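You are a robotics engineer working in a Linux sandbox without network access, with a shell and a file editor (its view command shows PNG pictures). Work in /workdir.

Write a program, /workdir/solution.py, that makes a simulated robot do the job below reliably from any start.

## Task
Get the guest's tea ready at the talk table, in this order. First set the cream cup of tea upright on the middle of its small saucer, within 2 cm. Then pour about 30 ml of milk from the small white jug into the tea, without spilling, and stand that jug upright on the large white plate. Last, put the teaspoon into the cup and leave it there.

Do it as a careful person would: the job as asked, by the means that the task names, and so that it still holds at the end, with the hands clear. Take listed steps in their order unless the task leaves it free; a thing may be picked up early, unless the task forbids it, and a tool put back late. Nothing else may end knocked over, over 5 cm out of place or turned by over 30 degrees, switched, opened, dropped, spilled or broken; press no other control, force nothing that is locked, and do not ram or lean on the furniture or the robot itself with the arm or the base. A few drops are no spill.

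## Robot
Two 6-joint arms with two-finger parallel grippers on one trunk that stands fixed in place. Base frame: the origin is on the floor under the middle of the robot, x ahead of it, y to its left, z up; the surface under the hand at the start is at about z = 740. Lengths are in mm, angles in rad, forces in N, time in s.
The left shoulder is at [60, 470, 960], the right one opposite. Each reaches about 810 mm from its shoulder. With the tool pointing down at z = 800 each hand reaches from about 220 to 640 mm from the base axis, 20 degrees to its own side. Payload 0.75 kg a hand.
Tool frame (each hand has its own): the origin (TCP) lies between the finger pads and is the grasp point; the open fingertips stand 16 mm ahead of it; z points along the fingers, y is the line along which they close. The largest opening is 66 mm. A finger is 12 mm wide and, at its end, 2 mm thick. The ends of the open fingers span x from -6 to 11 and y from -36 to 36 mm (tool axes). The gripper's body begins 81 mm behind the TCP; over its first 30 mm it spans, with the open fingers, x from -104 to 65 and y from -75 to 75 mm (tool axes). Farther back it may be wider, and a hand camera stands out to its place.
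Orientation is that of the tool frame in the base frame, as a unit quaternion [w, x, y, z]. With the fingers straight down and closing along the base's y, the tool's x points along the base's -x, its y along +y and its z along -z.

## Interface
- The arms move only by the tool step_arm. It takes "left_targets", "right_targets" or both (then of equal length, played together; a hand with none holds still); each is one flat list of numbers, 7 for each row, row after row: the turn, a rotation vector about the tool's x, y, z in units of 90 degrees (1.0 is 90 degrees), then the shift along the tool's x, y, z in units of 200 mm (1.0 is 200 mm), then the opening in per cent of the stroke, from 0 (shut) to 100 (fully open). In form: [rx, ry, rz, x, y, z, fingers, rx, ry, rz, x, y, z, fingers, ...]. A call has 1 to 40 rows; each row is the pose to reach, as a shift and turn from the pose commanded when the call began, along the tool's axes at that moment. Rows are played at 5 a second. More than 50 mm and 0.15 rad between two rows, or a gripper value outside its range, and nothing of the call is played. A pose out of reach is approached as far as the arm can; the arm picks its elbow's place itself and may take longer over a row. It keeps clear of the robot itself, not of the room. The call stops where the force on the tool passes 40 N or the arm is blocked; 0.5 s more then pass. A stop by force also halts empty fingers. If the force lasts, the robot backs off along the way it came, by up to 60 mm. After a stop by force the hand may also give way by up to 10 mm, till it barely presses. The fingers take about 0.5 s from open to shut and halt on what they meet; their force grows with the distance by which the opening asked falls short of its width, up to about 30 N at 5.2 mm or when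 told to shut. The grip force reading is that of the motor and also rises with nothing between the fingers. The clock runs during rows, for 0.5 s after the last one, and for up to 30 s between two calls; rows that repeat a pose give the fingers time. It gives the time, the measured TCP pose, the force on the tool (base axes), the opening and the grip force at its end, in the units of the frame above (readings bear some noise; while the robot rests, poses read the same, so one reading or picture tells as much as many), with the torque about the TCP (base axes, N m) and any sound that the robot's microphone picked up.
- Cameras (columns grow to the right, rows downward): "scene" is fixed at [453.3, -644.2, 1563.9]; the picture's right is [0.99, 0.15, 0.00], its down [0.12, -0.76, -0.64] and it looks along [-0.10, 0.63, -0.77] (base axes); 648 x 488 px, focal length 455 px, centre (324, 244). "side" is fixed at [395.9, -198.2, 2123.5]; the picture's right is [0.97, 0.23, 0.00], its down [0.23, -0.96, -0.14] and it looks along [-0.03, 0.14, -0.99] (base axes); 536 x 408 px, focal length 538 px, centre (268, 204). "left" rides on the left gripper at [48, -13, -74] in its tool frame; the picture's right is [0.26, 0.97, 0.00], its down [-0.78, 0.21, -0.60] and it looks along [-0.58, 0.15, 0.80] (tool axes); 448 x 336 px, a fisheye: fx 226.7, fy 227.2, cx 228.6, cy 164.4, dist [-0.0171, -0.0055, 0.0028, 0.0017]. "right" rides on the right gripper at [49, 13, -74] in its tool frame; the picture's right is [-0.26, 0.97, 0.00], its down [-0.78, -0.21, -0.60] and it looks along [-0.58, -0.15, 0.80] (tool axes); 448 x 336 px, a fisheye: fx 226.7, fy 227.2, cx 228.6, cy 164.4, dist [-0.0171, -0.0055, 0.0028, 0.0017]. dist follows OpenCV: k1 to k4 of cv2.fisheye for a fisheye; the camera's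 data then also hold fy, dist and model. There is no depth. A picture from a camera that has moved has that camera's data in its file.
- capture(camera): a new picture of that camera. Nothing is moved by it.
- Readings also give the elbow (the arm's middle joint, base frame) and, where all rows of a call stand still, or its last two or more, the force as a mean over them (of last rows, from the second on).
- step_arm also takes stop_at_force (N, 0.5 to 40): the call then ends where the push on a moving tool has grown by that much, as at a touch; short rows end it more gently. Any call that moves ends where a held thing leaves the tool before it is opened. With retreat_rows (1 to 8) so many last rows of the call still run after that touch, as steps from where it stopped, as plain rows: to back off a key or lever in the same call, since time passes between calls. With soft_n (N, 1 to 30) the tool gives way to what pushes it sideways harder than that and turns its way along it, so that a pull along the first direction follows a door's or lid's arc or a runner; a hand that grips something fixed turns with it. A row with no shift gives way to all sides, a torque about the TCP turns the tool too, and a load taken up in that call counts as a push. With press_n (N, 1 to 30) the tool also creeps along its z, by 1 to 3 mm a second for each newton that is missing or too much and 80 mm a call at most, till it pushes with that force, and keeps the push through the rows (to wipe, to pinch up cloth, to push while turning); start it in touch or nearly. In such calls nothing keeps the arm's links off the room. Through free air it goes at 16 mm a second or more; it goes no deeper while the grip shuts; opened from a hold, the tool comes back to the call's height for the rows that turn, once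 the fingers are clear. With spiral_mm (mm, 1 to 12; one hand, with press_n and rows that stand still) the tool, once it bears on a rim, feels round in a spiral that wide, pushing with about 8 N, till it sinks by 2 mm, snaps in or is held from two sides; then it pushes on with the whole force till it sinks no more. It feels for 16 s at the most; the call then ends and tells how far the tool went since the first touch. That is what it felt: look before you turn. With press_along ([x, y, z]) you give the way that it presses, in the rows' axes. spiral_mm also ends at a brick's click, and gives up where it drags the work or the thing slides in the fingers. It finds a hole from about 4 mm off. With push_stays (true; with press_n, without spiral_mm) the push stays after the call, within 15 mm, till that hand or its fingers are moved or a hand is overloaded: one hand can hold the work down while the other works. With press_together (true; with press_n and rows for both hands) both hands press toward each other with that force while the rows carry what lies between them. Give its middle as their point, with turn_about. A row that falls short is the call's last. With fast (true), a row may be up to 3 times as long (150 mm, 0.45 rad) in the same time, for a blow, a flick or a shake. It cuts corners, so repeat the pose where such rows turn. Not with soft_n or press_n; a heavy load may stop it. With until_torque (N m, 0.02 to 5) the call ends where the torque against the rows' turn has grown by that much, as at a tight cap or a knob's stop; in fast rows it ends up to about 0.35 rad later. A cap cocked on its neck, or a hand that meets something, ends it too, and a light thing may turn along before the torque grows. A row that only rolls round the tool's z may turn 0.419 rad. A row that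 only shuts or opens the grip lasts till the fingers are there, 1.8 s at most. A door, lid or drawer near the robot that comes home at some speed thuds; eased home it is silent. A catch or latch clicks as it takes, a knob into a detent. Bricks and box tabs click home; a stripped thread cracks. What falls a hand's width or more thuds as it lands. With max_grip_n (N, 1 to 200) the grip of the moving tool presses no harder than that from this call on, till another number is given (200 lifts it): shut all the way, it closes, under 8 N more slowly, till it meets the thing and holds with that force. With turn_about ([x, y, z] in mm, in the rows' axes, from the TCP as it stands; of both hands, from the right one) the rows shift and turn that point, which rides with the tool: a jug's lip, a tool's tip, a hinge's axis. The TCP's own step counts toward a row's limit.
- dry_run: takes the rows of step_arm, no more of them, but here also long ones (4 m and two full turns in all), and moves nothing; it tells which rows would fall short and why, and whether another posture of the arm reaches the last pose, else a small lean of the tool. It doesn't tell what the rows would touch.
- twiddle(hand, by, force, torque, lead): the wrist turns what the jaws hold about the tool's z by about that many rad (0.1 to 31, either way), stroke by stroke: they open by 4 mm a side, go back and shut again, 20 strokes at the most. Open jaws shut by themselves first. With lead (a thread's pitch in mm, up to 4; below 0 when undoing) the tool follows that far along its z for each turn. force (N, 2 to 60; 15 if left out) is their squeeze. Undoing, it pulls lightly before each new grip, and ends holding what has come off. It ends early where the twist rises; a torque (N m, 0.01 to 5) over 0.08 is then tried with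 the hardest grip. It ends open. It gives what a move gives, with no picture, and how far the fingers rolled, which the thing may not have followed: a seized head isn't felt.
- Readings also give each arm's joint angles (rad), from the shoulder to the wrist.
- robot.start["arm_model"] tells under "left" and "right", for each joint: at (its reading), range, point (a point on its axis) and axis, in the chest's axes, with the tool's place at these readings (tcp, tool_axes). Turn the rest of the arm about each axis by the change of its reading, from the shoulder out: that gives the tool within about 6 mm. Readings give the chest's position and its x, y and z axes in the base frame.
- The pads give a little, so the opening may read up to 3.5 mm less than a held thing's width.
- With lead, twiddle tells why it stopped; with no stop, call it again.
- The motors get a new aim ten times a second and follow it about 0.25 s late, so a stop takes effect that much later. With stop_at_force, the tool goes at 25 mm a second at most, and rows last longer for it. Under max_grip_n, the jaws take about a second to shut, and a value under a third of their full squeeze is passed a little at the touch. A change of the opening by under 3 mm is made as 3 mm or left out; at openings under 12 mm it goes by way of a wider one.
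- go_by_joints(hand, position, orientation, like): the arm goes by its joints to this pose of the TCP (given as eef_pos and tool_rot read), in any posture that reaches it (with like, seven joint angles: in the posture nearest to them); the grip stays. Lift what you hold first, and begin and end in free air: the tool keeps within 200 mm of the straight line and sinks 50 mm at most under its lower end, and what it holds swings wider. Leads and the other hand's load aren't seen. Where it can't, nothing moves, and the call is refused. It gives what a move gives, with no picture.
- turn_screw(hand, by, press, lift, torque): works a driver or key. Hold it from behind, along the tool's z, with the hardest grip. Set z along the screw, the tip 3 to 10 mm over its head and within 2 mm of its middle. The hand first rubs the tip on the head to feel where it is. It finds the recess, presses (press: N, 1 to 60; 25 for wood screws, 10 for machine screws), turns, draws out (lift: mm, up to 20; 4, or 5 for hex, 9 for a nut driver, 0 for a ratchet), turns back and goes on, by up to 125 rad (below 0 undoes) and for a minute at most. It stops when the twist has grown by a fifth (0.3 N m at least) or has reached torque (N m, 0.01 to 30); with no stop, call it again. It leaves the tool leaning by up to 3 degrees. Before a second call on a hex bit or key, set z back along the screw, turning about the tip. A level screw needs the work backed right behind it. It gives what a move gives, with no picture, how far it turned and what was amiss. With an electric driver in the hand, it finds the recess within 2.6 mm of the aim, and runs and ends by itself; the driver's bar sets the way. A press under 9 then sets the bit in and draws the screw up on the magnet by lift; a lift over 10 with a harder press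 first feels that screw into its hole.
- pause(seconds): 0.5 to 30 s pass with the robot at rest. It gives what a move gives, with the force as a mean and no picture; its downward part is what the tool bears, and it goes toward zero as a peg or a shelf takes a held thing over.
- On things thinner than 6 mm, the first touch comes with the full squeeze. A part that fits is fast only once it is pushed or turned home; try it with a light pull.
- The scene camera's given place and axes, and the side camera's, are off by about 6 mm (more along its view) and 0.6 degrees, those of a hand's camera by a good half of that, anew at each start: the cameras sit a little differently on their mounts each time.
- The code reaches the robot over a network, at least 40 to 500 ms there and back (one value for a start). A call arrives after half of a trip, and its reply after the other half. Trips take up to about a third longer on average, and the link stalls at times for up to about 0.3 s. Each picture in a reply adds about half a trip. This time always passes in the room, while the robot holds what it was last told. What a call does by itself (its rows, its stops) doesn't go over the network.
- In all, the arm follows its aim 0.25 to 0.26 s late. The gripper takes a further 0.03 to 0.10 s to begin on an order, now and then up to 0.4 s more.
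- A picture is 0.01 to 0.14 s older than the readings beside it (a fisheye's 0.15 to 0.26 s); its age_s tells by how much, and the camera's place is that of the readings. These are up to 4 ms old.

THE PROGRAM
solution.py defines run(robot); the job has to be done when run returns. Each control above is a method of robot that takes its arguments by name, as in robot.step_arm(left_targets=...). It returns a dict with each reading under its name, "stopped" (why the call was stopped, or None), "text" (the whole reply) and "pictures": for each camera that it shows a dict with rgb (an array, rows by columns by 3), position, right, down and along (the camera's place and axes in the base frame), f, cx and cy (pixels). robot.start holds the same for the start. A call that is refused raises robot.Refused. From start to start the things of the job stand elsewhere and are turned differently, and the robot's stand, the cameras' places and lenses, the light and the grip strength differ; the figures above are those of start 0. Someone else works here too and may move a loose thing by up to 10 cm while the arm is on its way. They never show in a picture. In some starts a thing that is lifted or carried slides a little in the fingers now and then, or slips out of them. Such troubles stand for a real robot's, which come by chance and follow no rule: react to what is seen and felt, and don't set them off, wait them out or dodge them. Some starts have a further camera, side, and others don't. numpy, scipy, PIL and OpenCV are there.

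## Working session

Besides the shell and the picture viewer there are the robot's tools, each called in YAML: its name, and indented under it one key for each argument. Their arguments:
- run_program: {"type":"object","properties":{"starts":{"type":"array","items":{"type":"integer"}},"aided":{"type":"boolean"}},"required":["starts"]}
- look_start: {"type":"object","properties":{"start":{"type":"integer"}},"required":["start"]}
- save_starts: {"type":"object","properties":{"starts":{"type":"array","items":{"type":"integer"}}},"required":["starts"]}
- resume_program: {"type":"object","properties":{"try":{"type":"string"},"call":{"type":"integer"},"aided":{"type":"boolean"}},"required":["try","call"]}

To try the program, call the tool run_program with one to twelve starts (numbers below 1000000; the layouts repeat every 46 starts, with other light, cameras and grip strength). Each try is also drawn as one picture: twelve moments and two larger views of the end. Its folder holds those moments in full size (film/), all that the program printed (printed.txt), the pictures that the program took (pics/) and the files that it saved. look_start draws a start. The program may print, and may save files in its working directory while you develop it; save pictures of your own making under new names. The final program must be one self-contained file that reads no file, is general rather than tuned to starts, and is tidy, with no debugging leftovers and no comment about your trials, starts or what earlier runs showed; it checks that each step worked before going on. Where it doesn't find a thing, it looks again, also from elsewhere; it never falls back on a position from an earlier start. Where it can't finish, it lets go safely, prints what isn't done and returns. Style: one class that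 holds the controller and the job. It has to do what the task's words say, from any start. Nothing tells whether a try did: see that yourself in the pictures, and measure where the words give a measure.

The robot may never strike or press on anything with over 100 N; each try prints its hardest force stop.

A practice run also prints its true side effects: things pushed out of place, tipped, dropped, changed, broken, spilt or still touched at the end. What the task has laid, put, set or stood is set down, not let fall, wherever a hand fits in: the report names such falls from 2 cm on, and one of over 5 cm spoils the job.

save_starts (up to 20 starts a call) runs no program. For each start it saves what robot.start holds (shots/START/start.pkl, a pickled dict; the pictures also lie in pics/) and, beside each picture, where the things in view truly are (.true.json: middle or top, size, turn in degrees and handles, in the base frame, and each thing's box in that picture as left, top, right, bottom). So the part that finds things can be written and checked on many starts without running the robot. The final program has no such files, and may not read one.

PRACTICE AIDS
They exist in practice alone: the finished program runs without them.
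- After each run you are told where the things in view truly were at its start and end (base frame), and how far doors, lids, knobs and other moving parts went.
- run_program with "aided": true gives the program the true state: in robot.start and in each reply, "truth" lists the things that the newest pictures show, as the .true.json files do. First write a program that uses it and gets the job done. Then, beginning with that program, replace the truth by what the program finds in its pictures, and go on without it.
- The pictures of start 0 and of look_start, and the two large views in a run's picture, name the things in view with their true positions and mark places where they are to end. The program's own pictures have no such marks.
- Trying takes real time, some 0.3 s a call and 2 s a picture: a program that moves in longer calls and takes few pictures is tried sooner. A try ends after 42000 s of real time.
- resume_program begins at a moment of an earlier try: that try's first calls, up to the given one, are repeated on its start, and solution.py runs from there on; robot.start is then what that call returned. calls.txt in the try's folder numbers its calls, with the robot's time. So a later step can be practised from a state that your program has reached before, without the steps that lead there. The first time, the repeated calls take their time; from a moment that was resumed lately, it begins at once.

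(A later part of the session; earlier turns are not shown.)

```bash
cd /workdir; cat src/a_geom.py src/c_shapes.py src/d_grips.py
```

```text
"""Tea service: cup on its saucer, 30 ml of milk, jug on the plate, spoon in the cup.

Outlines of the things are matched to the edges in each picture. One filter estimates from
these matches where the things are and how far the cameras and the arms are off their readings.
Lengths are in mm and angles in rad. A pose is a 4 x 4 matrix; most helpers also take stacks.
"""
from contextlib import contextmanager, suppress
from itertools import islice, pairwise, product
from types import SimpleNamespace as Record

import cv2
import numpy as np
from scipy.interpolate import CubicSpline, PchipInterpolator
from scipy.spatial import cKDTree
from scipy.spatial.transform import Rotation

DEG = np.pi / 180
UP = np.array([0.0, 0.0, 1.0])
TABLE = 740.0


# ---------------------------------------------------------------- poses

def norm(v):
    return np.linalg.norm(v, axis=-1)


def unit(v):
    return v / (norm(v)[..., None] + 1e-12)


def rot(v):
    return cv2.Rodrigues(np.asarray(v, float))[0]


def rot_about(axis, angle):
    i, j = (axis + 1) % 3, (axis + 2) % 3
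    R = np.zeros(np.shape(angle) + (3, 3))
    R[..., axis, axis] = 1
    R[..., i, i] = R[..., j, j] = np.cos(angle)
    R[..., j, i], R[..., i, j] = np.sin(angle), -np.sin(angle)
    return R


def rot_x(angle):
    return rot_about(0, angle)


def rot_y(angle):
    return rot_about(1, angle)


def rot_z(angle):
    return rot_about(2, angle)


def rot_vector(R):
    return Rotation.from_matrix(R).as_rotvec()


def transposed(R):
    return np.swapaxes(R, -1, -2)


def pose(R=np.eye(3), p=(0, 0, 0)):
    T = np.zeros(np.broadcast_shapes(R.shape[:-2], np.shape(p)[:-1]) + (4, 4))
    T[..., :3, :3], T[..., :3, 3], T[..., 3, 3] = R, p, 1
    return T


def inverse(T):
    R = transposed(T[..., :3, :3])
    return pose(R, -(R @ T[..., :3, 3:])[..., 0])


def apply(T, points):
    points = np.asarray(points, float)
    shift = T[..., :3, 3] if points.ndim == 1 else T[..., None, :3, 3]
    return points @ transposed(T[..., :3, :3]) + shift


def shifted(T, by):
    return pose(T[..., :3, :3], T[..., :3, 3] + by)


def nudged(T, twist):
    """T turned about its own origin and shifted, both in the axes it is given in."""
    return pose(rot(twist[:3]) @ T[:3, :3], T[:3, 3] + twist[3:])


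def twist_between(A, B):
    return np.r_[rot_vector(B[:3, :3] @ A[:3, :3].T), B[:3, 3] - A[:3, 3]]


def heading(v):
    return np.arctan2(v[..., 1], v[..., 0])


def level(a):
    return np.stack([np.cos(a), np.sin(a), 0 * a], -1)


def wrap(a):
    return (a + np.pi) % (2 * np.pi) - np.pi


def tilt_of(T):
    return np.arccos(np.clip(T[..., 2, 2], -1, 1))


def pointing(azimuth, pitch):
    """Tool axes with level jaws, the fingers heading to azimuth and pitch below level."""
    return rot_z(azimuth) @ rot_y(pitch + np.pi / 2)


def grid(*axes):
    return [axis.ravel() for axis in np.meshgrid(*axes, indexing="ij")]


def eased(count):
    return (1 - np.cos(np.linspace(0, np.pi, count + 1))) / 2


# ---------------------------------------------------------------- the things
# Each stands on z = 0 about its z axis. Handles point along x; the spoon's bowl does too.

def thing(heights, radii, pieces, shows=None, knobs=(), turns=False):
    return Record(heights=heights, radii=radii, pieces=np.vstack(pieces), shows=shows,
                  knobs=np.reshape(knobs, (-1, 4)), turns=turns)


def knobs_along(centres, radius):
    return np.c_[centres, np.full(len(centres), radius)]


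def through_mouth(points, eye, slack):
    """Which points inside the cup the eye sees over its rim."""
    at_rim = points + (CUP_RIM[1] - points[:, 2:]) / (eye[2] - points[:, 2:]) * (eye - points)
    return (norm(at_rim[:, :2]) < CUP_RIM[0] - slack) & (eye[2] > CUP_RIM[1])


def cup_shape(tea_level=None):
    def shows(shape, points, normals, pieces, eye):
        foot_top = (pieces[:, 2] < 15) & (pieces[:, 9] < 0) & (normals[:, 2] > -0.1)
        return np.where(pieces[:, 9] > 0, through_mouth(points, eye, 3),
                        ~behind(shape, points, eye, -1) & ~foot_top)

    heights, radii = [0, 5, 13, 22, 36, 54, 71], [29, 33, 41.0, 42.3, 42.1, 42.7, 44.3]
    handle = loop([40.1, 52.7, 64, 67.3, 58.1, 40.2], [16.4, 23.6, 34.6, 53.2, 64.4, 61])[9:-9]
    pieces = [turned_wall(heights[2:], radii[2:], 15, 69), band(handle, 4.0),
              band(circle(*CUP_RIM), 1.6, polarity=(0, -1)),
              band(circle(31.7, 13.4), 9.1, (1,), (-1,))]
    if tea_level:
        pieces.append(band(circle(TEA_RADIUS, tea_level), 0, (1,), (1,)))
    return thing(heights, radii, pieces, shows, knobs_along(handle[::8], 6), turns=True)


def jug_shape():
    def shows(shape, points, normals, pieces, eye):
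        under_spout = (pieces[:, 6] > 15) & (points[:, 2] > 76) & (points[:, 0] < -18)
        return ~behind(shape, points, eye, -1) & ~under_spout

    heights = [0, 8, 20, 32, 44, 56, 68, 80, 90, 98]
    radii = [27.2, 30.5, 34.1, 37.0, 36.3, 33.6, 31.3, 29.0, 29.6, 30.5]
    around = np.linspace(-np.pi, np.pi, 200, endpoint=False)
    rim = circle(29.5 + 7.5 * np.exp(-np.abs(around / 0.35) ** 1.8), 99.8)
    handle = loop([33.2, 55.8, 70.3, 64.5, 48.5, 27.7], [33.4, 37.5, 62, 80.1, 87.5, 82.1])[6:-9]
    pieces = [turned_wall(heights, radii, 4, 95), band(rim, 1.2, polarity=(0, -1)),
              band(handle, 5.2)]
    knobs = np.vstack([knobs_along(handle[::6], 6), [-30, 0, 96, 8]])
    return thing(heights, radii, pieces, shows, knobs, turns=True)


def dish_shape(radius, height, lip):
    return thing([0, height + 2], [0.6 * radius, radius + lip],
                 [band(circle(radius, height, 320), lip, (1,), (-1,))])


def glass_shape():
    heights, radii = [0, 150], [33, 37.5]
    return thing(heights, radii, [turned_wall(heights, radii, 5, 145),
                                  band(circle(36.3, 149), 1.0, polarity=(1, 1))])


def spoon_shape():
    a = np.linspace(-155, 155, 70) * DEG
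    bowl = np.c_[47.1 + 21.3 * np.cos(a), 12.9 * np.sin(a) * (1 - 0.11 * np.cos(a)), 9.6 + 0 * a]
    x = np.linspace(-65, 17, 50)
    width, z = PchipInterpolator([-66, -50, -25, 0, 18], [
        [3.5, 2.2], [3.4, 1.6], [2.35, 6.3], [1.2, 11.0], [0.9, 13.5]])(x).T
    a = np.linspace(105, 255, 9) * DEG
    end = np.c_[4 * np.cos(a) - 64, 3.5 * np.sin(a), 2.2 + 0 * a]
    edges = bowl, np.c_[x, width, z][::-1], end, np.c_[x, -width, z]
    knobs = np.vstack([knobs_along(np.c_[x, 0 * x, z][::7], 5), [38, 0, 5, 12], [56, 0, 5, 12]])
    return thing([0, 1], [0, 0], [band(edge, 0.8, (1,), (1,)) for edge in edges],
                 knobs=knobs, turns=True)


def skin(shape):
    """Points that cover the thing's outside."""
    rings = [circle(radius, z, 14) for z, radius in zip(shape.heights, shape.radii) if radius]
    corners = np.vstack([np.eye(3), -np.eye(3)])
    return np.vstack(rings + [knob[:3] + knob[3] * corners for knob in shape.knobs])


def gap_to(shape, place, points):
    """Distance of each point from the thing, taken as solid."""
    local = apply(inverse(place), points)
    z = local[..., 2]
    side = norm(local[..., :2]) - np.interp(z, shape.heights, shape.radii)
    end = np.maximum(z - shape.heights[-1], -z)
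    gap = np.hypot(np.maximum(side, 0), np.maximum(end, 0)) + np.minimum(np.maximum(side, end), 0)
    near = gap < 90
    for *centre, radius in shape.knobs:
        gap[near] = np.minimum(gap[near], norm(local[near] - centre) - radius)
    return gap


CUP_RIM = 42.6, 72.4
TEA_RADIUS = 39.7
TEA_LEVEL = 44.0
LIP = np.array([-38.0, 0.0, 100.0])
SPOON_TIP = np.array([68.4, 0.0, 8.0])


# ---------------------------------------------------------------- grasps and goals
# Grasps are tool poses in a thing's frame; all are entered and left from straight above.
# A goal is a table of a carried thing's poses, options by steps, set at another thing's place.

PAD = np.array([3.0, 0.0, 17.0])
LIFT, HOVER = 30.0, 65.0
DRY_TILT = 35 * DEG
POUR_TILTS = np.arange(0, 71, 5) * DEG


def lifted(T, heights):
    return shifted(T, np.multiply.outer(heights, UP))


def pinches(turns, tips, sags, costs, **hold):
    """Grasps with the fingertips at tips, as made and as they are once the thing hangs."""
    turns = np.concatenate([turns, turns @ rot_z(np.pi)])
    tips, sags = np.vstack([tips, tips]), np.vstack([sags, sags])
    hanging = Rotation.from_rotvec(sags).as_matrix() @ turns
    return Record(poses=pose(turns, tips - turns @ PAD), hanging=pose(hanging, tips - hanging @ PAD),
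                  costs=np.tile(costs, 2), **hold)


def wall_pinches(radius, rim, sectors, leans, **hold):
    """One finger inside the vessel and one outside; the more they lean, the less deep."""
    around, lean = grid(np.r_[sectors, -sectors] * DEG, np.unique(np.r_[leans, -leans]) * DEG)
    depth, along = np.interp(np.abs(lean), [20 * DEG, 45 * DEG], [23, 14]), level(around + np.pi / 2)
    tips = (radius * level(around) + np.outer(rim - depth, UP)
            + along * (depth * np.tan(lean) / 2)[:, None])
    return pinches(pointing(around + np.pi / 2, np.pi / 2 - lean), tips, 4.5 * DEG * along,
                   0.5 * (np.abs(lean) - 15 * DEG) ** 2, widths=(2.0, 10.0), brink=rim - 9, **hold)


def stem_pinches():
    """Across the spoon's handle, with the fingertips just clear of the table."""
    lean, roll = grid(np.arange(-40, 41, 10) * DEG, np.array([-10, 0, 10]) * DEG)
    tips = np.c_[-28 + 0 * lean, 0 * lean, 0.8 + 5 * np.abs(np.sin(lean)) + 5 * np.abs(roll)]
    return pinches(rot_x(roll) @ pointing(0 * lean, np.pi / 2 - lean), tips, 0 * tips,
                   0.5 * lean ** 2 + 2 * np.abs(roll), widths=(1.5, 9.5), brink=np.inf,
                   opening=24, mass=0.02)


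def all_round(steps):
    return pose(rot_z(np.arange(24) * 15 * DEG))[:, None] @ steps


def goal_at(on, steps, touching=(), watched=False):
    return Record(on=on, steps=steps, touching=touching, watched=watched)


def standing_on(dish, hover, seat):
    return goal_at(dish, all_round(lifted(pose(), [hover, seat])), [dish])


def pouring():
    """The jug from upright beside the cup through POUR_TILTS, its lip coming in over the rim."""
    tilts, out, up = np.array([[0, 12, 24, 36, 48, 60, 72], [86, 62, 38, 20, 13, 12, 12],
                               [50, 52, 52, 46, 36, 24, 15]])
    lip = PchipInterpolator(tilts * DEG, np.c_[out, 0 * out, CUP_RIM[1] + up])(POUR_TILTS)
    steps = pose(rot_y(-POUR_TILTS), lip - rot_y(-POUR_TILTS) @ LIP)
    belly, share = apply(steps, [0, 0, 32]), np.clip(2 - POUR_TILTS / DRY_TILT * 2, 0, 1)
    swung = [shifted(steps, apply(pose(rot_z(swing * share)), belly[:, None])[:, 0] - belly)
             for swing in np.array([0, -45, 45, -90, 90]) * DEG]
    return goal_at("cup", np.concatenate([all_round(steps) for steps in swung]), watched=True)


def dipping():
    """The spoon above the cup, and with its tip just off the bottom."""
    tips = np.array([[16, 0, CUP_RIM[1] + 18], [16, 0, 10]])
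    steps = [all_round(pose(R, tips - R @ SPOON_TIP)) for R in rot_y(np.array([58, 66, 74]) * DEG)]
    return goal_at("cup", np.concatenate(steps), ["cup", "saucer"])


def reach_of(hand, steps, grasps, load):
    """Least joint margin along the steps, for each grasp and each option."""
    return path_margin(solve_arm(hand, steps @ grasps[:, None, None]), load)


def strain_risk(q, load):
    return 120 * max(shoulder_moment(q, load).max() - MOMENT_EASY, 0) ** 2


def safest(options, count):
    """The least risky of so many options; the longer the search, the more risk ends it."""
    best = None
    for tried, option in enumerate(islice(options, count)):
        if option and (not best or option.risk < best.risk):
            best = option
        if best and best.risk <= 6 * tried + 2:
            break
    return best


def pour_tilt(jug):
    return np.arctan2(jug[2, 0], jug[2, 2])


GRASPS = dict(cup=wall_pinches(41.5, CUP_RIM[1], np.arange(40, 180, 10), np.r_[10:41:10, 45],
                               opening=30, mass=0.35),
              jug=wall_pinches(28.5, LIP[2], np.arange(40, 111, 10), np.r_[0:31:10, 35, 40],
                               opening=22, mass=0.37),
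              spoon=stem_pinches())
SEATS = dict(cup=standing_on("saucer", 31, 5.0), jug=standing_on("plate", 35, 5.5))
POURING, DIPPING, ON_TABLE = pouring(), dipping(), standing_on(None, LIFT, 0)
```

```bash
cd /workdir; cat src/f_motion.py src/g_plan.py
```

```text
    # ------------------------------------------------------------ moving

    def cloud(self, hand, path):
        """Points on the arm, its fingers and its load at each posture."""
        front = [apply(self.value[name], skin(self.shapes[name])) for name in self.held_by(hand)]
        front += finger_parts(6 if front else self.width(hand), 14)
        parts = arm_parts(hand, path) + [apply(tool_pose(hand, path), np.vstack(front))]
        return np.concatenate(parts, -2)

    def clearance(self, hand, path, width=None, touching=()):
        """Least gap around the arm and its load at each posture.

        The load, or else the fingers, may meet the things named in touching, and the table.
        """
        T, held = tool_pose(hand, path), self.held_by(hand)
        parts = [np.concatenate(arm_parts(hand, path), -2),
                 apply(T, np.vstack(finger_parts(width or self.width(hand), 14)))]
        parts += [apply(T @ self.value[name], skin(self.shapes[name])) for name in held]
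        gap = gap_to_room(np.concatenate(parts[:1] if touching else parts, -2)).min(-1)
        for name in set(self.known()) - set(held):
            points = np.concatenate(parts[:-1] if name in touching else parts, -2)
            place, wary = self.where(name), 12 if name == "glass" else 0
            near = norm(points - place[:3, 3]).min(-1) < 220
            gap[near] = np.minimum(gap[near],
                                   gap_to(self.shapes[name], place, points[near]).min(-1) - wary)
        return gap

    def send(self, hand, commands):
        """Play the commanded poses."""
        arm = self.arms[hand]
        for part in np.split(commands, range(40, len(commands), 40)):
            steps = inverse(arm.command) @ part
            rows = np.c_[rot_vector(steps[:, :3, :3]) / (90 * DEG), steps[:, :3, 3] / 200,
                         np.full(len(steps), arm.grip)]
            before = self.read_joints(hand)
            self.views.clear()
            try:
                self.reading = self.robot.step_arm(**{f"{hand}_targets": rows.ravel().tolist()})
            except self.robot.Refused as refusal:
                raise Hitch(f"the {hand} arm refused a move: {refusal}") from refusal
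            self.fade_play(hand, self.read_joints(hand) - before)
            arm.command = part[-1]
            if self.reading["stopped"]:
                arm.command = self.read_pose(hand)
                raise Hitch(f"the {hand} arm stopped: {self.reading['stopped']}")

    def drive(self, hand, postures, learn=True):
        """Run through true postures, five a second, leading each joint by its known lag."""
        arm, at = self.arms[hand], self.read_joints(hand)
        commands, moved = [solve_arm(hand, arm.command)], np.zeros(6, bool)
        for goal in postures - self.joint_error(hand):
            step = goal - at
            moves = np.abs(step) > 0.0012
            arm.way = np.where(moves, np.sign(step), arm.way)
            at, moved = np.where(moves, goal, at), moved | moves
            if stretched(goal, arm.load) and arm.way[1] * arm.way[2] < 0:
                idle = 1 if 2 * abs(step[1]) < abs(step[2]) else 2
                arm.way[idle], moved[idle] = -0.5 * np.sign(arm.way[idle]), True
            shares = np.array([1 - arm.way, 1 + arm.way]) / 2
            lag = (shares * (joint_lags(goal, arm.load) + arm.lag)).sum(0)
            command = np.where(moved, goal - lag, commands[-1])
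            count = int(stride(hand, np.array([commands[-1], command]))[0] / 40) + 1
            commands += list(np.linspace(commands[-1], command, count + 1)[1:])
        self.send(hand, tool_pose(hand, np.array(commands[1:] + 3 * commands[-1:])))
        if learn:
            missed = (shares == 1) * moved * (self.read_joints(hand) - goal)
            arm.lag = np.clip(arm.lag + 0.8 * missed, -1.2 * DEG, 1.2 * DEG)

    def settle(self, hand, T, within):
        """Take out the remaining error, sparing joints that would have to turn back."""
        weight = spread(1 / DEG ** 2, 1)
        for _ in range(4):
            here, axes, points = arm_frames(hand, self.joints(hand))
            miss = twist_between(here, T) * weight
            if norm(miss) < within:
                break
            effect = (np.c_[axes, np.cross(axes, here[:3, 3] - points)] * weight).T
            options = []
            for used in np.stack(grid(*[[0, 1]] * 6), 1):
                part = effect * used
                step = np.linalg.solve(part.T @ part + 400 * np.eye(6), part.T @ miss)
                scatter = np.where(step * self.arms[hand].way < 0, REVERSAL_SCATTER, 0.25) * used
                options.append((norm(miss - effect @ step) ** 2 + scatter @ scatter, step))
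            step = min(options, key=lambda option: option[0])[1]
            if not step.any():
                break
            for leg in stairs(hand, self.joints(hand) + [0 * step, step], self.arms[hand].load):
                self.drive(hand, leg[1:])

    def follow(self, hand, path, pace=35, within=3.0):
        """Follow a joint path at up to pace mm a row; within None ends it against something."""
        if path_margin(path) < min(-0.1, joint_margin(self.joints(hand)) - 0.02):
            raise Hitch(f"the way is out of the {hand} arm's reach")
        for leg in stairs(hand, path, self.arms[hand].load):
            run = np.r_[0, np.cumsum(stride(hand, leg) + 1e-6)]
            rows = int(1.57 * run[-1] / pace) + 2
            calls = rows // 34 + 1
            for call in range(calls):
                along = (call + eased(-(-rows // calls))[1:]) * run[-1] / calls
                self.drive(hand, resampled(leg, run, along), learn=within is not None)
        if within is not None:
            self.settle(hand, tool_pose(hand, path[-1]), within)

    def straight(self, hand, T, **options):
        self.follow(hand, solve_arm(hand, blend(self.where(hand), T)), **options)

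    def route(self, hand, goal):
        """A joint path to the goal posture whose gap to everything widens away from both ends."""
        def gaps(path):
            apart = other.query(self.cloud(hand, path)[:, ::2], distance_upper_bound=80)[0]
            return np.minimum(self.clearance(hand, path), apart.min(1) - 25)

        def exits(q):
            """Clear ways out of a posture: up, or first round and away from the other arm."""
            for swing, rise in zip(*grid([0, 0.3], [0, 50, 100, 160, 230])):
                turned = q - swing * np.eye(6)[0]
                path = np.vstack([np.linspace(q, turned, 6 if swing else 0), rising(hand, turned, rise)])
                gap = gaps(path)
                if gap.min() >= min(12, gap[0] - 2):
                    yield Record(path=path, gap=gap, length=rise + 500 * swing)

        other = cKDTree(self.cloud(other_than(hand), self.joints(other_than(hand))))
        best, least = None, np.inf
        for out, back in sorted(product(exits(self.joints(hand)), exits(goal)),
                                key=lambda ends: ends[0].length + ends[1].length):
            middle = np.linspace(out.path[-1], back.path[-1], 30)
            path = np.vstack([out.path, middle, back.path[::-1]])
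            gap = np.r_[out.gap, gaps(middle), back.gap[::-1]]
            run = np.r_[0, np.cumsum(norm(np.diff(tool_pose(hand, path)[:, :3, 3], axis=0)))]
            wanted = np.minimum(gap[0] + 0.4 * run, gap[-1] + 0.4 * (run[-1] - run)) - 3
            short = np.maximum(np.minimum(wanted, 40) - gap, 0).max()
            if short < least and gap.min() >= min(12, gap[0] - 2, gap[-1] - 2):
                best, least = path, short - 2
            if least < 0:
                break
        return best

    def travel(self, hand, T, **options):
        path = self.route(hand, solve_arm(hand, T))
        if path is None:
            raise Hitch(f"the {hand} arm has no free way")
        self.follow(hand, path, **options)

    def carry_route(self, name, start, goal):
        """A clear joint path for a held thing from pose to pose; its risk grows with its height."""
        hand, grasp, load = self.holder(name), inverse(self.value[name]), GRASPS[name].mass
        ends = solve_arm(hand, np.array([start, goal]) @ grasp)
        needed = min(12, self.clearance(hand, ends, 12).min() - 2)
        easy, share = min(0.04, joint_margin(ends, load).min()) - 0.02, np.linspace(0, 1, 31)
        hump = np.minimum(1, 6 * np.minimum(share, 1 - share))[:, None]
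        bow = np.outer(np.sin(np.pi * share), level(heading((goal - start)[:3, 3]) + np.pi / 2))
        detours = sorted(zip(*grid([0, 8, 20, 55, 95, 135], [0, -40, 40, -90, 90, -150, 150])),
                         key=lambda detour: 5 * detour[0] + abs(detour[1]))
        turn = heading((goal @ inverse(start))[:3, 0])
        for spin in (turn, turn - np.copysign(2 * np.pi, turn)):
            direct = blend(start, pose(rot_z(-spin) @ goal[:3, :3], goal[:3, 3]), len(share))
            direct[:, :3, :3] = rot_z(spin * share) @ direct[:, :3, :3]
            for rise, aside in detours:
                places = shifted(direct, rise * hump * UP + aside * bow)
                path = solve_arm(hand, places @ grasp)
                if (places[:, 0, 3].min() > min(CLEAR_AREA[0][0], start[0, 3], goal[0, 3]) - 5
                        and joint_margin(path, load).min() >= easy
                        and np.abs(np.diff(path, axis=0)).max() < 0.5
                        and self.clearance(hand, path, 12).min() >= needed):
                    return Record(path=path, risk=max(rise - 20, 0))
        return None

    def set_grip(self, hand, width):
        arm = self.arms[hand]
        arm.grip = float(np.clip(width / 0.66, 0, 100))
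        self.send(hand, np.array([arm.command] * 3))

    def withdraw(self, hand):
        """Draw the empty fingers up from whatever they are at, and open them."""
        if self.width(hand) < 55:
            self.follow(hand, rising(hand, self.joints(hand), 55), pace=9, within=10)
            self.set_grip(hand, 66)

    def park(self, hand):
        self.withdraw(hand)
        if norm(twist_between(self.where(hand), parked(hand))) > 60:
            self.travel(hand, parked(hand), within=25)

    # ------------------------------------------------------------ planning

    def ranked(self, costs):
        """Indices by rising cost; after each setback, other options get a chance."""
        return np.argsort(costs + self.random.uniform(0, 0.01 + 0.06 * self.setbacks, len(costs)))

    def viewpoints(self, hand, target, distances, elevation, others, marks):
        """Postures that show the target past the other arm's postures, the best first.

        Of the marks, given from the target with x along the view, most must be in sight.
        """
        mount = self.value[f"{hand} camera"]
        azimuth, dip, roll, far = grid(np.arange(36) * 10 * DEG,
                                       elevation + np.array([-22, -18, -13, -7, 0, 8, 16]) * DEG,
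                                       np.arange(8) * 45 * DEG, distances)
        sight, ray = pointing(azimuth, dip) @ rot_z(roll), unit(mount[:3, 2] + UP)
        R = sight @ rot(unit(np.cross(ray, UP)) * np.arccos(ray[2]))
        eyes = target - far[:, None] * sight[:, :, 2]
        q = solve_arm(hand, pose(R, eyes - R @ mount[:3, 3]))
        cost = (far / 60 + 4 * np.abs(dip - elevation) + 0.3 * np.abs(np.sin(roll))
                + 0.2 * np.abs(np.nan_to_num(q) - self.joints(hand)).sum(1) + stretched(q, 0.1))
        order = np.argsort(cost)
        obstacles = cKDTree(self.cloud(other_than(hand), others).reshape(-1, 3))
        for i in order[joint_margin(q[order]) > 0.02]:
            rays = np.linspace(apply(pose(rot_z(azimuth[i]), target), marks), eyes[i], 21)
            aside = obstacles.query(rays, distance_upper_bound=30)[0]
            shown = (aside > np.clip(0.09 * norm(rays - rays[0]), 8, 25)).all(0).mean()
            if shown > 0.6 and self.clearance(hand, q[[i]])[0] > 20:
                apart = obstacles.query(self.cloud(hand, q[i]), distance_upper_bound=70)[0].min()
                if apart > 38:
                    yield Record(posture=q[i], risk=max(far[i] - 250, 0) / 3
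                                 + 40 * max(0.85 - shown, 0) + max(60 - apart, 0) / 2)

    def tea_viewpoints(self, watcher, pour):
        far_wall = TEA_RADIUS * level(np.linspace(-36, 36, 9) * DEG) + (TEA_LEVEL - 76) * UP
        found = self.viewpoints(watcher, self.where("cup")[:3, 3] + 80 * UP,
                                [170, 205, 250, 300, 360, 430], 43 * DEG,
                                pour[POUR_TILTS > DRY_TILT - DEG], far_wall)
        return sorted(islice(found, 12), key=lambda viewpoint: viewpoint.risk)

    def go_to_any(self, hand, viewpoints):
        for viewpoint in islice(viewpoints, 12):
            path = self.route(hand, viewpoint.posture)
            if path is not None:
                self.follow(hand, path, within=12)
                return True
        return False

    def vantage(self, hand, target, elevation):
        return self.go_to_any(hand, self.viewpoints(hand, target, [260, 320, 400, 480], elevation,
                                                    self.joints(other_than(hand)), [0 * UP]))

    def steps_of(self, goal, hand=None):
        """The goal's options in place.

        A pour leaves the watching hand room, spares a far arm and clears the cup's handle.
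        """
        target = self.where(goal.on)
        place = target[:3, 3]
        if not goal.watched:
            return shifted(goal.steps, place)
        side = heading(goal.steps[:, -1, :3, 3]) - heading(shoulder(other_than(hand)) - place)
        steps, home = goal.steps[np.abs(wrap(side)) > 15 * DEG], (shoulder(hand) - place) * [1, 1, 0]
        across = steps[..., :3, 1]
        nearer = np.interp(norm(home), [630, 680], [0, 14]) * (across @ unit(home))
        off_handle = np.abs(wrap(heading(steps[..., :3, 3]) - heading(target[:3, 0])))
        higher = np.interp(off_handle, [22 * DEG, 42 * DEG], [12, 0])
        return lifted(shifted(steps, place + across * nearer[..., None]), higher)

    def way_to(self, name, start, goal, margin=-0.04, gap=2):
        """The easiest of the goal's options for a held thing: the path there, and its steps."""
        def way(i):
            views = self.tea_viewpoints(other_than(hand), q[i]) if goal.watched else [Record(risk=0)]
            route = views and self.carry_route(name, start, steps[i, 0])
            return route and Record(path=route.path, steps=steps[i], goal=goal, risk=route.risk
                                    + views[0].risk + strain_risk(np.vstack([route.path, q[i]]), load))

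        hand, grasp, load = self.holder(name), inverse(self.value[name]), GRASPS[name].mass
        steps = self.steps_of(goal, hand)
        q = solve_arm(hand, steps @ grasp)
        ease = path_margin(q, load)
        effort = np.abs(np.nan_to_num(q[:, 0] - solve_arm(hand, start @ grasp))).sum(1)
        return safest((way(i) for i in self.ranked(0.04 * effort - np.minimum(ease, 0.3))
                       if ease[i] > margin
                       and self.clearance(hand, q[i], 12, goal.touching).min() > gap), 6)

    def plan(self, name, *goals):
        """A hand and a grasp that take the standing thing through each goal in turn."""
        def tried(plan):
            with self.supposing(name, inverse(plan.hanging), plan.hand):
                start, plan.risk = descent[1], 0
                for goal in goals:
                    way = self.way_to(name, start, goal, spare, 7 - self.dead_ends)
                    if not way:
                        return None
                    start, plan.risk = way.steps[0], plan.risk + way.risk
            return plan

        family, descent = GRASPS[name], lifted(self.where(name), [HOVER, LIFT, 0])
        plans, costs, spare = [], [], 0.04 - 0.02 * self.dead_ends
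        for hand in HANDS:
            ease = reach_of(hand, descent[None], family.poses, family.mass)[:, 0]
            for goal in goals:
                reach = reach_of(hand, self.steps_of(goal, hand), family.hanging[ease > 0], family.mass)
                ease[ease > 0] = np.minimum(ease[ease > 0], reach.max(1) - spare)
            for i in np.flatnonzero(ease > 0):
                plans.append(Record(hand=hand, grasp=family.poses[i], hanging=family.hanging[i]))
                costs.append(family.costs[i] - min(ease[i], 0.3))
        return safest((tried(plan) for plan in map(plans.__getitem__, self.ranked(costs))
                       if self.clearance(plan.hand, solve_arm(plan.hand, descent @ plan.grasp),
                                         family.opening, [name]).min() > 8), 30)

    def bare_table(self, name):
        """The goal of standing the thing anywhere on the free middle of the table."""
        gaps = np.min([gap_to(self.shapes[other], self.where(other), FREE_SPOTS + 15 * UP)
                       for other in self.known() if other != name], 0)
        spots = FREE_SPOTS[gaps > min(norm(skin(self.shapes[name])[:, :2]).max() + 15, gaps.max() - 1)]
        return goal_at(None, np.concatenate([shifted(ON_TABLE.steps, spot) for spot in spots]),
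                       ON_TABLE.touching)

    def relay(self, name, goal):
        """The way, or else the plan, to a stop on the table from where a new grasp reaches the goal."""
        def ease(hand, steps):
            """How easily one grasp serves both each stop and these steps."""
            able = reach_of(hand, steps, family.hanging, family.mass).max(1, keepdims=True)
            return np.minimum(reach_of(hand, stops, family.poses[able[:, 0] > 0], family.mass),
                              able[able[:, 0] > 0]).max(0, initial=-1)

        def tried(i):
            stop = goal_at(None, stops[[i]], ON_TABLE.touching)
            with self.supposing(name, stops[i, -1]):
                onward = self.plan(name, goal)
            there = onward and (self.way_to(name, here, stop) if holder else self.plan(name, stop))
            if there:
                there.risk += onward.risk
            return there

        family, holder, here = GRASPS[name], self.holder(name), self.where(name)
        stops = self.bare_table(name).steps
        arriving = ([reach_of(holder, stops, inverse(self.value[name])[None], family.mass)[0]]
                    if holder else [ease(hand, here[None, None]) for hand in HANDS])
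        leaving = [ease(hand, self.steps_of(goal, hand)) for hand in HANDS]
        both = np.minimum(np.minimum(np.max(arriving, 0), np.max(leaving, 0)), 0.25)
        order = self.ranked(norm(stops[:, -1, :3, 3] - here[:3, 3]) / 5000 - both)
        return safest(map(tried, order[both[order] > 0][::3]), 12)

    def or_relay(self, name, goal, direct):
        """The direct way or plan, unless one by way of a stop is clearly safer."""
        if not direct or direct.risk > RELAY_RISK:
            relay = self.relay(name, goal)
            if relay and (not direct or relay.risk + RELAY_RISK < direct.risk):
                return relay
        if not direct:
            self.dead_ends = min(self.dead_ends + 1, 3)
            raise Hitch(f"no hand can take the {name} to the {goal.on}")
        return direct
```

```bash
cd /workdir; cat src/e_estimate.py src/e_find.py
```

```text
# ---------------------------------------------------------------- the controller and the job

class Hitch(Exception):
    """A step went wrong and may be tried again."""


class Unfinished(Exception):
    """The job cannot go on."""


def spread(turn, shift):
    """Standard deviations of a pose, from degrees and mm."""
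    return np.r_[np.broadcast_to(turn, 3) * DEG, np.broadcast_to(shift, 3)]


JOINT_ERROR = np.array([1.5, 0.9, 0.8, 2.6, 1.6, 2.2]) * DEG
JOINT_PLAY = np.array([0.12, 0.12, 0.15, 0.2, 0.2, 0.25]) * DEG
REVERSAL_SCATTER = np.array([0.9, 2.5, 1.5, 0.5, 0.5, 0.3])
STANDING = spread([0.05, 0.05, 8], [8, 8, 0.2])
HELD_MATCH, MATCH, FOUND, SURE = 0.28, 0.38, 0.44, 0.65
SHOWN, NEAR, RELAY_RISK = 0.3, 14.0, 30
HANDLED = "cup", "jug"
MILK, ML_PER_MM, ML_PER_RAD = 30.0, 4.7, 6.5 / DEG
WORK_AREA = (200, -440), (800, 330)
LOOKOUTS = np.array([[370, 60, TABLE], [400, -220, TABLE], [540, 120, TABLE], [580, -200, TABLE]])
CLEAR_AREA = (335, -310), (690, 210)
FREE_SPOTS = np.stack(grid(np.arange(340, 581, 40), np.arange(-140, 141, 40), [TABLE]), 1)


class TeaService:
    def __init__(self, robot):
        self.robot, self.reading, self.random = robot, robot.start, np.random.default_rng(0)
        self.shapes = dict(cup=cup_shape(TEA_LEVEL), saucer=dish_shape(64.8, 16.3, 0.35),
                           jug=jug_shape(), plate=dish_shape(98.0, 19.5, 1.3),
                           spoon=spoon_shape(), glass=glass_shape())
        self.fixed = [name for name in ("scene", "side") if name in robot.start["pictures"]]
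        names = [*self.shapes, *(f"{name} camera" for name in [*self.fixed, *HANDS]),
                 *(f"{hand} {part}" for hand in HANDS for part in ("error", "play"))]
        self.slot = {name: slice(6 * i, 6 * i + 6) for i, name in enumerate(names)}
        self.cov = np.zeros((6 * len(names),) * 2)
        self.value, self.parent, self.arms, self.views = {}, {}, {}, {}
        self.tea_before, self.poured, self.deepest = None, 0.0, DRY_TILT + 4 * DEG
        self.setbacks = self.dead_ends = 0
        self.empty = {name: [] for name in self.shapes}
        for name in self.fixed:
            self.assume(f"{name} camera", stated_pose(robot.start["pictures"][name]), spread(0.5, 5))
        for hand in HANDS:
            mount = inverse(self.read_pose(hand)) @ stated_pose(robot.start["pictures"][hand])
            self.assume(f"{hand} camera", mount, spread(0.28, 2.8), hand)
            self.assume(f"{hand} error", np.zeros(6), JOINT_ERROR)
            self.assume(f"{hand} play", np.zeros(6), JOINT_PLAY)
            self.arms[hand] = Record(command=self.read_pose(hand), way=np.ones(6),
                                     lag=np.zeros((2, 6)), grip=100.0, load=0.0)

    # ------------------------------------------------------------ readings and the estimate

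    def read_pose(self, hand):
        w, x, y, z = self.reading[f"{hand}_tool_rot"]
        return pose(Rotation.from_quat([x, y, z, w]).as_matrix(), self.reading[f"{hand}_eef_pos"])

    def read_joints(self, hand):
        return np.delete(self.reading[f"{hand}_joint angles"], 2)

    def width(self, hand):
        return self.reading[f"{hand}_grip_width"]

    def joint_error(self, hand):
        return self.value[f"{hand} error"] + self.value[f"{hand} play"]

    def joints(self, hand):
        return self.read_joints(hand) + self.joint_error(hand)

    def known(self):
        return [name for name in self.shapes if name in self.value]

    def held_by(self, hand):
        return [name for name in self.known() if self.parent[name] == hand]

    def holder(self, name):
        return self.parent.get(name)

    def assume(self, name, value, deviation, parent=None):
        slot = self.slot[name]
        self.value[name], self.parent[name] = value, parent
        self.cov[slot] = self.cov[:, slot] = 0
        self.doubt(name, deviation)

    def doubt(self, name, deviation):
        self.cov[self.slot[name], self.slot[name]] += np.diag(deviation ** 2)

    def doubt_grip(self, name, turn, shift):
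        """A held thing may have swung about the pads and slid between them."""
        lever = np.eye(6)
        lever[3:, :3] = np.cross(np.eye(3), self.value[name][:3, 3]).T
        lever = lever * spread([turn, 1.3 * turn, turn], [shift, 0.4 * shift, shift])
        self.cov[self.slot[name], self.slot[name]] += lever @ lever.T

    def belief(self):
        return dict(self.value), dict(self.parent), self.cov.copy()

    def believe(self, belief):
        self.value, self.parent, self.cov = dict(belief[0]), dict(belief[1]), belief[2].copy()

    @contextmanager
    def supposing(self, name, value=None, parent=None):
        """Try out a place for the thing; the estimate is as before afterwards."""
        belief = self.belief()
        if value is not None:
            self.assume(name, value, STANDING, parent)
        try:
            yield
        finally:
            self.believe(belief)

    def fade_play(self, hand, travel):
        """What is known of the joints' play holds less, the farther each has turned."""
        slot, kept = self.slot[f"{hand} play"], np.exp(-(np.abs(travel) + norm(travel)) / 0.4)
        self.value[f"{hand} play"] = self.value[f"{hand} play"] * kept
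        self.cov[slot] *= kept[:, None]
        self.cov[:, slot] *= kept
        self.doubt(f"{hand} play", JOINT_PLAY * np.sqrt(1 - kept ** 2))
        self.doubt(f"{hand} error", 0.03 * JOINT_ERROR * np.sqrt(np.abs(travel)))

    def locate(self, name):
        """Pose of a hand, camera or thing, and its motion about the origin per state error."""
        motion = np.zeros((6, len(self.cov)))
        if name is None:
            return np.eye(4), motion
        if name in HANDS:
            T, axes, points = arm_frames(name, self.joints(name))
            for part in ("error", "play"):
                motion[:, self.slot[f"{name} {part}"]] = np.c_[axes, np.cross(points, axes)].T
            return T, motion
        base, motion = self.locate(self.parent[name])
        T, R = base @ self.value[name], base[:3, :3]
        motion[:, self.slot[name]] = np.block([[R, 0 * R], [np.cross(T[:3, 3], R.T).T, R]])
        return T, motion

    def where(self, name):
        return self.locate(name)[0]

    def correct(self, prior, change):
        for name, value in prior.items():
            step = change[self.slot[name]]
            self.value[name] = value + step if value.ndim == 1 else nudged(value, step)

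    # ------------------------------------------------------------ seeing

    def view_of(self, camera, picture):
        """The picture prepared for matching, blind where the robot is in the way."""
        view = make_view(camera, picture)
        eye, blind = self.where(f"{camera} camera"), np.zeros(view.grey.shape, np.uint8)
        for hand in HANDS:
            parts = [apply(self.where(hand), part) for part in finger_parts(self.width(hand), 6)]
            if hand != camera:
                parts += arm_parts(hand, self.joints(hand))
            for part in parts:
                ahead = part[unit(part - eye[:3, 3]) @ eye[:3, 2] > 0.15]
                if len(ahead) > 2:
                    hull = cv2.convexHull(project(picture, eye, ahead).round().astype(np.int32))
                    cv2.fillConvexPoly(blind, hull, 1)
        view.blind = cv2.dilate(blind, np.ones((9, 9), np.uint8)) > 0
        if "dist" in picture:
            v, u = np.indices(blind.shape)
            view.blind |= np.hypot(u - picture["cx"], v - picture["cy"]) > 1.03 * picture["f"]
        return view

    def visible_line(self, view, name, place, eye, spacing):
        """The part of a thing's outline that the view can show, and what share that is."""
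        line = outline(self.shapes[name], place, view.picture, eye, spacing)
        seen = in_sight(view, line.uv) & (unit(line.points - eye[:3, 3]) @ eye[:3, 2] > 0.2)
        for other in {"cup", "jug", "glass"} & set(self.known()) - {name}:
            frame = inverse(self.where(other))
            seen &= ~behind(self.shapes[other], apply(frame, line.points),
                            apply(frame, eye[:3, 3]), 2)
        return part_of(line, seen), seen.mean() if seen.size else 0.0

    def shown(self, view, name, place):
        return self.visible_line(view, name, place, self.where(f"{view.name} camera"), 3.0)[1]

    def sightings(self, view, names, spacing=3.0):
        """Expected outlines in the view, each with its pixels' motion per state error."""
        eye, eye_motion = self.locate(f"{view.name} camera")
        lines = {}
        for name in names:
            if name == "fingers":
                place, motion = self.locate(view.name)
                line = outline(finger_shape(self.width(view.name)), place, view.picture, eye)
                line = part_of(line, in_sight(view, line.uv))
            else:
                place, motion = self.locate(name)
                line = self.visible_line(view, name, place, eye, spacing)[0]
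            if len(line.uv) * spacing > 24:
                slopes = pixel_slopes(view.picture, eye, line)
                line.motion = (np.concatenate([np.cross(line.points[:, None], slopes), slopes], -1)
                               @ (motion - eye_motion))
                lines[name] = line
        return lines

    def search(self, view, names, prior, root):
        """The state error, in standard deviations, that best lays the outlines on edges."""
        found, scatter = np.zeros(root.shape[1]), None
        for stage in range(9):
            lines = self.sightings(view, names, 5.0).values()
            if not lines:
                break
            uv, normal, polarity, motion = [np.concatenate([vars(line)[key] for line in lines])
                                            for key in ("uv", "normal", "polarity", "motion")]
            weight = np.concatenate([np.full(len(line.uv), min(0.8, 25 / len(line.uv)))
                                     for line in lines])
            motion = motion @ root
            across = np.einsum("nc,nck->nk", normal, motion) / np.sqrt(len(uv))
            if scatter is None:
                _, size, ways = np.linalg.svd(across, full_matrices=False)
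                scatter = 1.2 * ways[size > 0.2]
            blurred = np.linalg.norm(across @ scatter.T)
            if blurred < 0.5:
                break
            reach = min([5, 4, 3, 3, 2, 2, 1, 1, 1][stage], int(0.5 * blurred + 0.8))
            steps = self.random.standard_normal((2500, len(scatter))) @ scatter
            steps[0] = 0
            guesses = uv + (steps @ motion.reshape(-1, len(found)).T).reshape(len(steps), -1, 2)
            score = (edge_support(view, reach, guesses, normal, polarity) @ weight
                     - 0.25 * norm(found + steps) ** 2)
            best = steps[np.argsort(-score)[:40]]
            found = found + best[:5].mean(0)
            scatter = (best - best[:5].mean(0)) * np.sqrt(1.3 / len(best))
            self.correct(prior, root @ found)
        return found

    def fit(self, view, names, search=True):
        """Update the estimate with these things' outlines; tells how well each one matched."""
        size, ways = np.linalg.eigh(self.cov)
        root = ways[:, size > 1e-12] * np.sqrt(size[size > 1e-12])
        prior = dict(self.value)
        found = self.search(view, names, prior, root) if search else np.zeros(root.shape[1])
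        for reach, leniency in ((3.5, 0.65), (3, 0.8), (2.5, 1), (2, 1), (2, 1)):
            information, pull, match = np.eye(len(found)), np.zeros(len(found)), {}
            for name, line in self.sightings(view, names).items():
                offset, clear = nearest_edges(view, line.uv, line.normal, line.polarity, reach)
                weight = clear / (1 + (2 * offset / reach) ** 2) ** 2
                match[name] = weight.sum() / (len(weight) + 6)
                if match[name] > leniency * (HELD_MATCH if self.holder(name) else MATCH):
                    across = np.einsum("nc,nck->nk", line.normal, line.motion) @ root
                    weighted = across.T * weight * min(0.6, 50 / len(weight))
                    information += weighted @ across
                    pull += weighted @ (offset + across @ found)
            found = np.linalg.solve(information, pull)
            self.correct(prior, root @ found)
        self.cov = root @ np.linalg.solve(information, root.T)
        return match

    def scan(self, view, name, corner, far_corner, step, yaws, z):
        """The spots of a grid, and the edge support of the thing at each yaw and spot."""
        eye, shape = self.where(f"{view.name} camera"), self.shapes[name]
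        spots = np.stack(grid(*[np.arange(a, b, step) for a, b in zip(corner, far_corner)], [z]), 1)
        tile = np.clip(0.15 * (eye[2, 3] - z), 25, 100)
        tiles = np.unique(spots // tile, axis=0, return_inverse=True)[1].ravel()
        scores = np.zeros((len(yaws), len(spots)))
        for members in (tiles == i for i in range(tiles.max() + 1)):
            middle = spots[members].mean(0)
            distance = norm(middle - eye[:3, 3])
            if (middle - eye[:3, 3]) @ eye[:3, 2] < 0.35 * distance:
                continue
            reach = int(np.clip(round(0.6 * step * view.picture["f"] / distance), 1, 5))
            lines = [outline(shape, pose(rot_z(yaw), middle), view.picture, eye, 3.0 + reach)
                     for yaw in yaws]
            size = np.mean([len(line.uv) for line in lines]) + 10
            for i, line in enumerate(lines):
                slopes = pixel_slopes(view.picture, eye, line).reshape(-1, 3)
                moved = ((spots[members] - middle) @ slopes.T).reshape(members.sum(), -1, 2)
                support = edge_support(view, reach, line.uv + moved, line.normal, line.polarity)
                scores[i, members] = support.sum(1) / size
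        return spots, scores

    def match_at(self, view, name, place):
        line, share = self.visible_line(view, name, place, self.where(f"{view.name} camera"), 3.0)
        if len(line.uv) < 12 or share < SHOWN:
            return 0.0
        offset, clear = nearest_edges(view, line.uv, line.normal, line.polarity, 2.5)
        return (clear / (1 + (0.6 * offset) ** 2) ** 2).sum() / (len(clear) + 10)

    def candidates(self, view, name, corner, far_corner, z):
        """The likeliest places of the thing in that region, as (match, pose), best first."""
        turns = self.shapes[name].turns
        yaws = np.arange(0, 360, 15 if name == "spoon" else 90 if turns else 360) * DEG
        spots, scores = self.scan(view, name, corner, far_corner, 5, yaws, z)
        for other in set(self.known()) - {name}:
            if self.parent[other] is None and abs(self.where(other)[2, 3] - z) < 3:
                apart = 0.8 * (max(self.shapes[name].radii) + max(self.shapes[other].radii))
                scores[:, norm(spots - self.where(other)[:3, 3]) < apart] = 0
        found = []
        while len(found) < 4 and scores.max() > 0.05:
            yaw, spot = yaws[scores.max(1).argmax()], spots[scores.max(0).argmax()]
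            scores[:, norm(spots - spot) < 30] = 0
            for half, step, swings in ((9, 3, np.arange(0, 360, 10)), (3, 1, np.arange(-8, 9, 2))):
                tried = yaw + (swings if turns else swings[:1]) * DEG
                near, score = self.scan(view, name, spot[:2] - half, spot[:2] + half + 1, step, tried, z)
                yaw, spot = tried[score.max(1).argmax()], near[score.max(0).argmax()]
            place = pose(rot_z(yaw), spot)
            found.append((self.match_at(view, name, place), place))
        return sorted(found, key=lambda item: -item[0])

    def track_held(self, view, name):
        """Follow a held thing that has sagged or slid in the fingers."""
        def trial(turn):
            with self.supposing(name):
                self.doubt_grip(name, turn, 0.4 * turn)
                return self.fit(view, [name]).get(name, 0.0), self.value[name]

        self.doubt_grip(name, 1, 0.5)
        match, grip = max(map(trial, (5, 10, 10, 15, 15, 20)), key=lambda result: result[0])
        if match > max(trial(0)[0] + 0.04, HELD_MATCH):
            self.assume(name, grip, spread(1.5, 1.5), self.holder(name))

    def look(self, camera, after=0.5):
        """Update the estimate with a picture, unless nothing has moved since that camera's last."""
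        if camera not in self.views:
            self.reading = self.robot.pause(seconds=after)
            view = self.view_of(camera, self.robot.capture(camera=camera)["pictures"][camera])
            for name in self.held_by(camera):
                self.track_held(view, name)
            view.match = self.fit(view, self.known())
            self.views[camera] = view
        return self.views[camera]

    # ------------------------------------------------------------ finding

    def moved(self, name, place):
        """How far the thing is from place, a rad of turn counting as 40 mm where it shows."""
        twist = twist_between(place, self.where(name))
        return norm(np.r_[twist[3:5], 40 * twist[2] * self.shapes[name].turns])

    def aim_handle(self, views, name):
        """Turn the cup or jug to where the views show its handle, if that is clearly elsewhere."""
        place, turns = self.where(name), np.arange(-180, 180, 3) * DEG
        spot, yaws = place[:2, 3], heading(place[:3, 0]) + turns
        proof = sum(self.scan(view, name, spot, spot + 1, 2, yaws, place[2, 3])[1][:, 0]
                    for view in views)
        if proof.max() > proof[np.abs(turns) < 10 * DEG].max() + 0.035 / len(views) ** 2:
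            self.value[name] = place @ pose(rot_z(turns[proof.argmax()]))
            self.doubt(name, spread([0, 0, 5], 0))

    def find_in(self, views, name, region, z=TABLE):
        """Search the region, and take a place that fits clearly better than the estimate."""
        def score(place, handicap):
            with self.supposing(name, place):
                matches = [self.fit(view, [name]).get(name, 0.0) for view in views]
                return 0.7 * max(matches) + 0.3 * sum(matches) - handicap, matches, self.belief()

        def trial(place):
            handicap = 0.03 + 0.1 * sum(norm(place[:2, 3] - spot) < 25 for spot in self.empty[name])
            if before is not None and norm((place - before)[:2, 3]) > NEAR:
                handicap += 0.1
            elif before is not None and name in HANDLED:
                place = pose(before[:3, :3], place[:3, 3])
            return score(place, handicap)

        before = self.value.get(name)
        stayed = 0.0 if before is None else score(None, 0)[0]
        results = [trial(place) for view in views
                   for match, place in self.candidates(view, name, *region, z)
                   if match > 0.25 and (before is None or self.moved(name, place) > 4)]
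        results = [result for result in results if result[0] > stayed and max(result[1]) > FOUND]
        if results:
            _, matches, belief = max(results, key=lambda result: result[0])
            self.believe(belief)
            for view, match in zip(views, matches):
                view.match[name] = match
        if name in HANDLED and name in self.value and len(views) > 1:
            self.aim_handle(views, name)
        return bool(results)

    def confirm(self, name, *cameras):
        """Whether a camera shows the thing in its place. A new place takes a second camera."""
        for camera in cameras:
            view, place = self.look(camera), self.where(name)
            if self.shown(view, name, place) > SHOWN:
                if view.match.get(name, 0) < SURE:
                    self.find_in([view], name, (place[:2, 3] - 125, place[:2, 3] + 125), place[2, 3])
                if view.match.get(name, 0) > MATCH:
                    if name in HANDLED:
                        self.aim_handle([view], name)
                    if self.moved(name, place) < NEAR:
                        return True
        return False

    def look_around(self):
        """Catch up with whatever has been moved on the table."""
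        for name in self.known():
            if name != "glass" and not self.holder(name):
                self.confirm(name, *self.fixed)

    def forget(self, name):
        self.empty[name].append(self.value.pop(name)[:2, 3])

    def seek(self, name, *cameras):
        """Make sure of where a thing stands, if need be with a free hand's camera."""
        if name not in self.value:
            self.find_in([self.look(camera) for camera in self.fixed], name, WORK_AREA)
        elif self.confirm(name, *cameras, *self.fixed):
            return
        free = [hand for hand in HANDS if not self.held_by(hand)]
        for turn, lookout in enumerate([*LOOKOUTS, *LOOKOUTS]):
            place = self.where(name) if name in self.value else pose(p=lookout)
            hands = sorted(free, key=lambda hand: norm(place[:3, 3] - shoulder(hand)))
            elevation = (45, 65, 55)[turn % 3] * DEG
            hand = next((hand for hand in hands if self.vantage(hand, place[:3, 3], elevation)), None)
            if not hand:
                continue
            seen = name in self.value and self.confirm(name, hand)
            if not seen and name in self.value and self.moved(name, place) < NEAR:
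                self.forget(name)
            if name not in self.value:
                self.find_in([self.look(camera) for camera in (hand, *self.fixed)], name, WORK_AREA)
            self.park(hand)
            if seen:
                return
        raise Unfinished(f"the {name} was not found")

    def survey(self):
        """Find the things in the first pictures, then look again with the arms out of the way."""
        pictures = self.robot.start["pictures"]
        for hand in HANDS:
            self.fit(make_view(hand, pictures[hand]), ["fingers"])
        views = [self.view_of(camera, pictures[camera]) for camera in [*self.fixed, *HANDS]]
        for name in ("plate", "cup", "saucer", "jug"):
            self.find_in(views[:1], name, WORK_AREA)
        for view in views:
            self.fit(view, self.known())
        for name in ("glass", "spoon", "plate", "cup", "saucer", "jug"):
            self.find_in(views, name, WORK_AREA)
        for hand in HANDS:
            self.park(hand)
        for name in self.shapes:
            if self.look(self.fixed[0]).match.get(name, 0) < FOUND:
                self.find_in([self.look(camera) for camera in self.fixed], name, WORK_AREA)
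        for name in self.shapes:
            if name not in self.value and name != "glass":
                self.seek(name)
```

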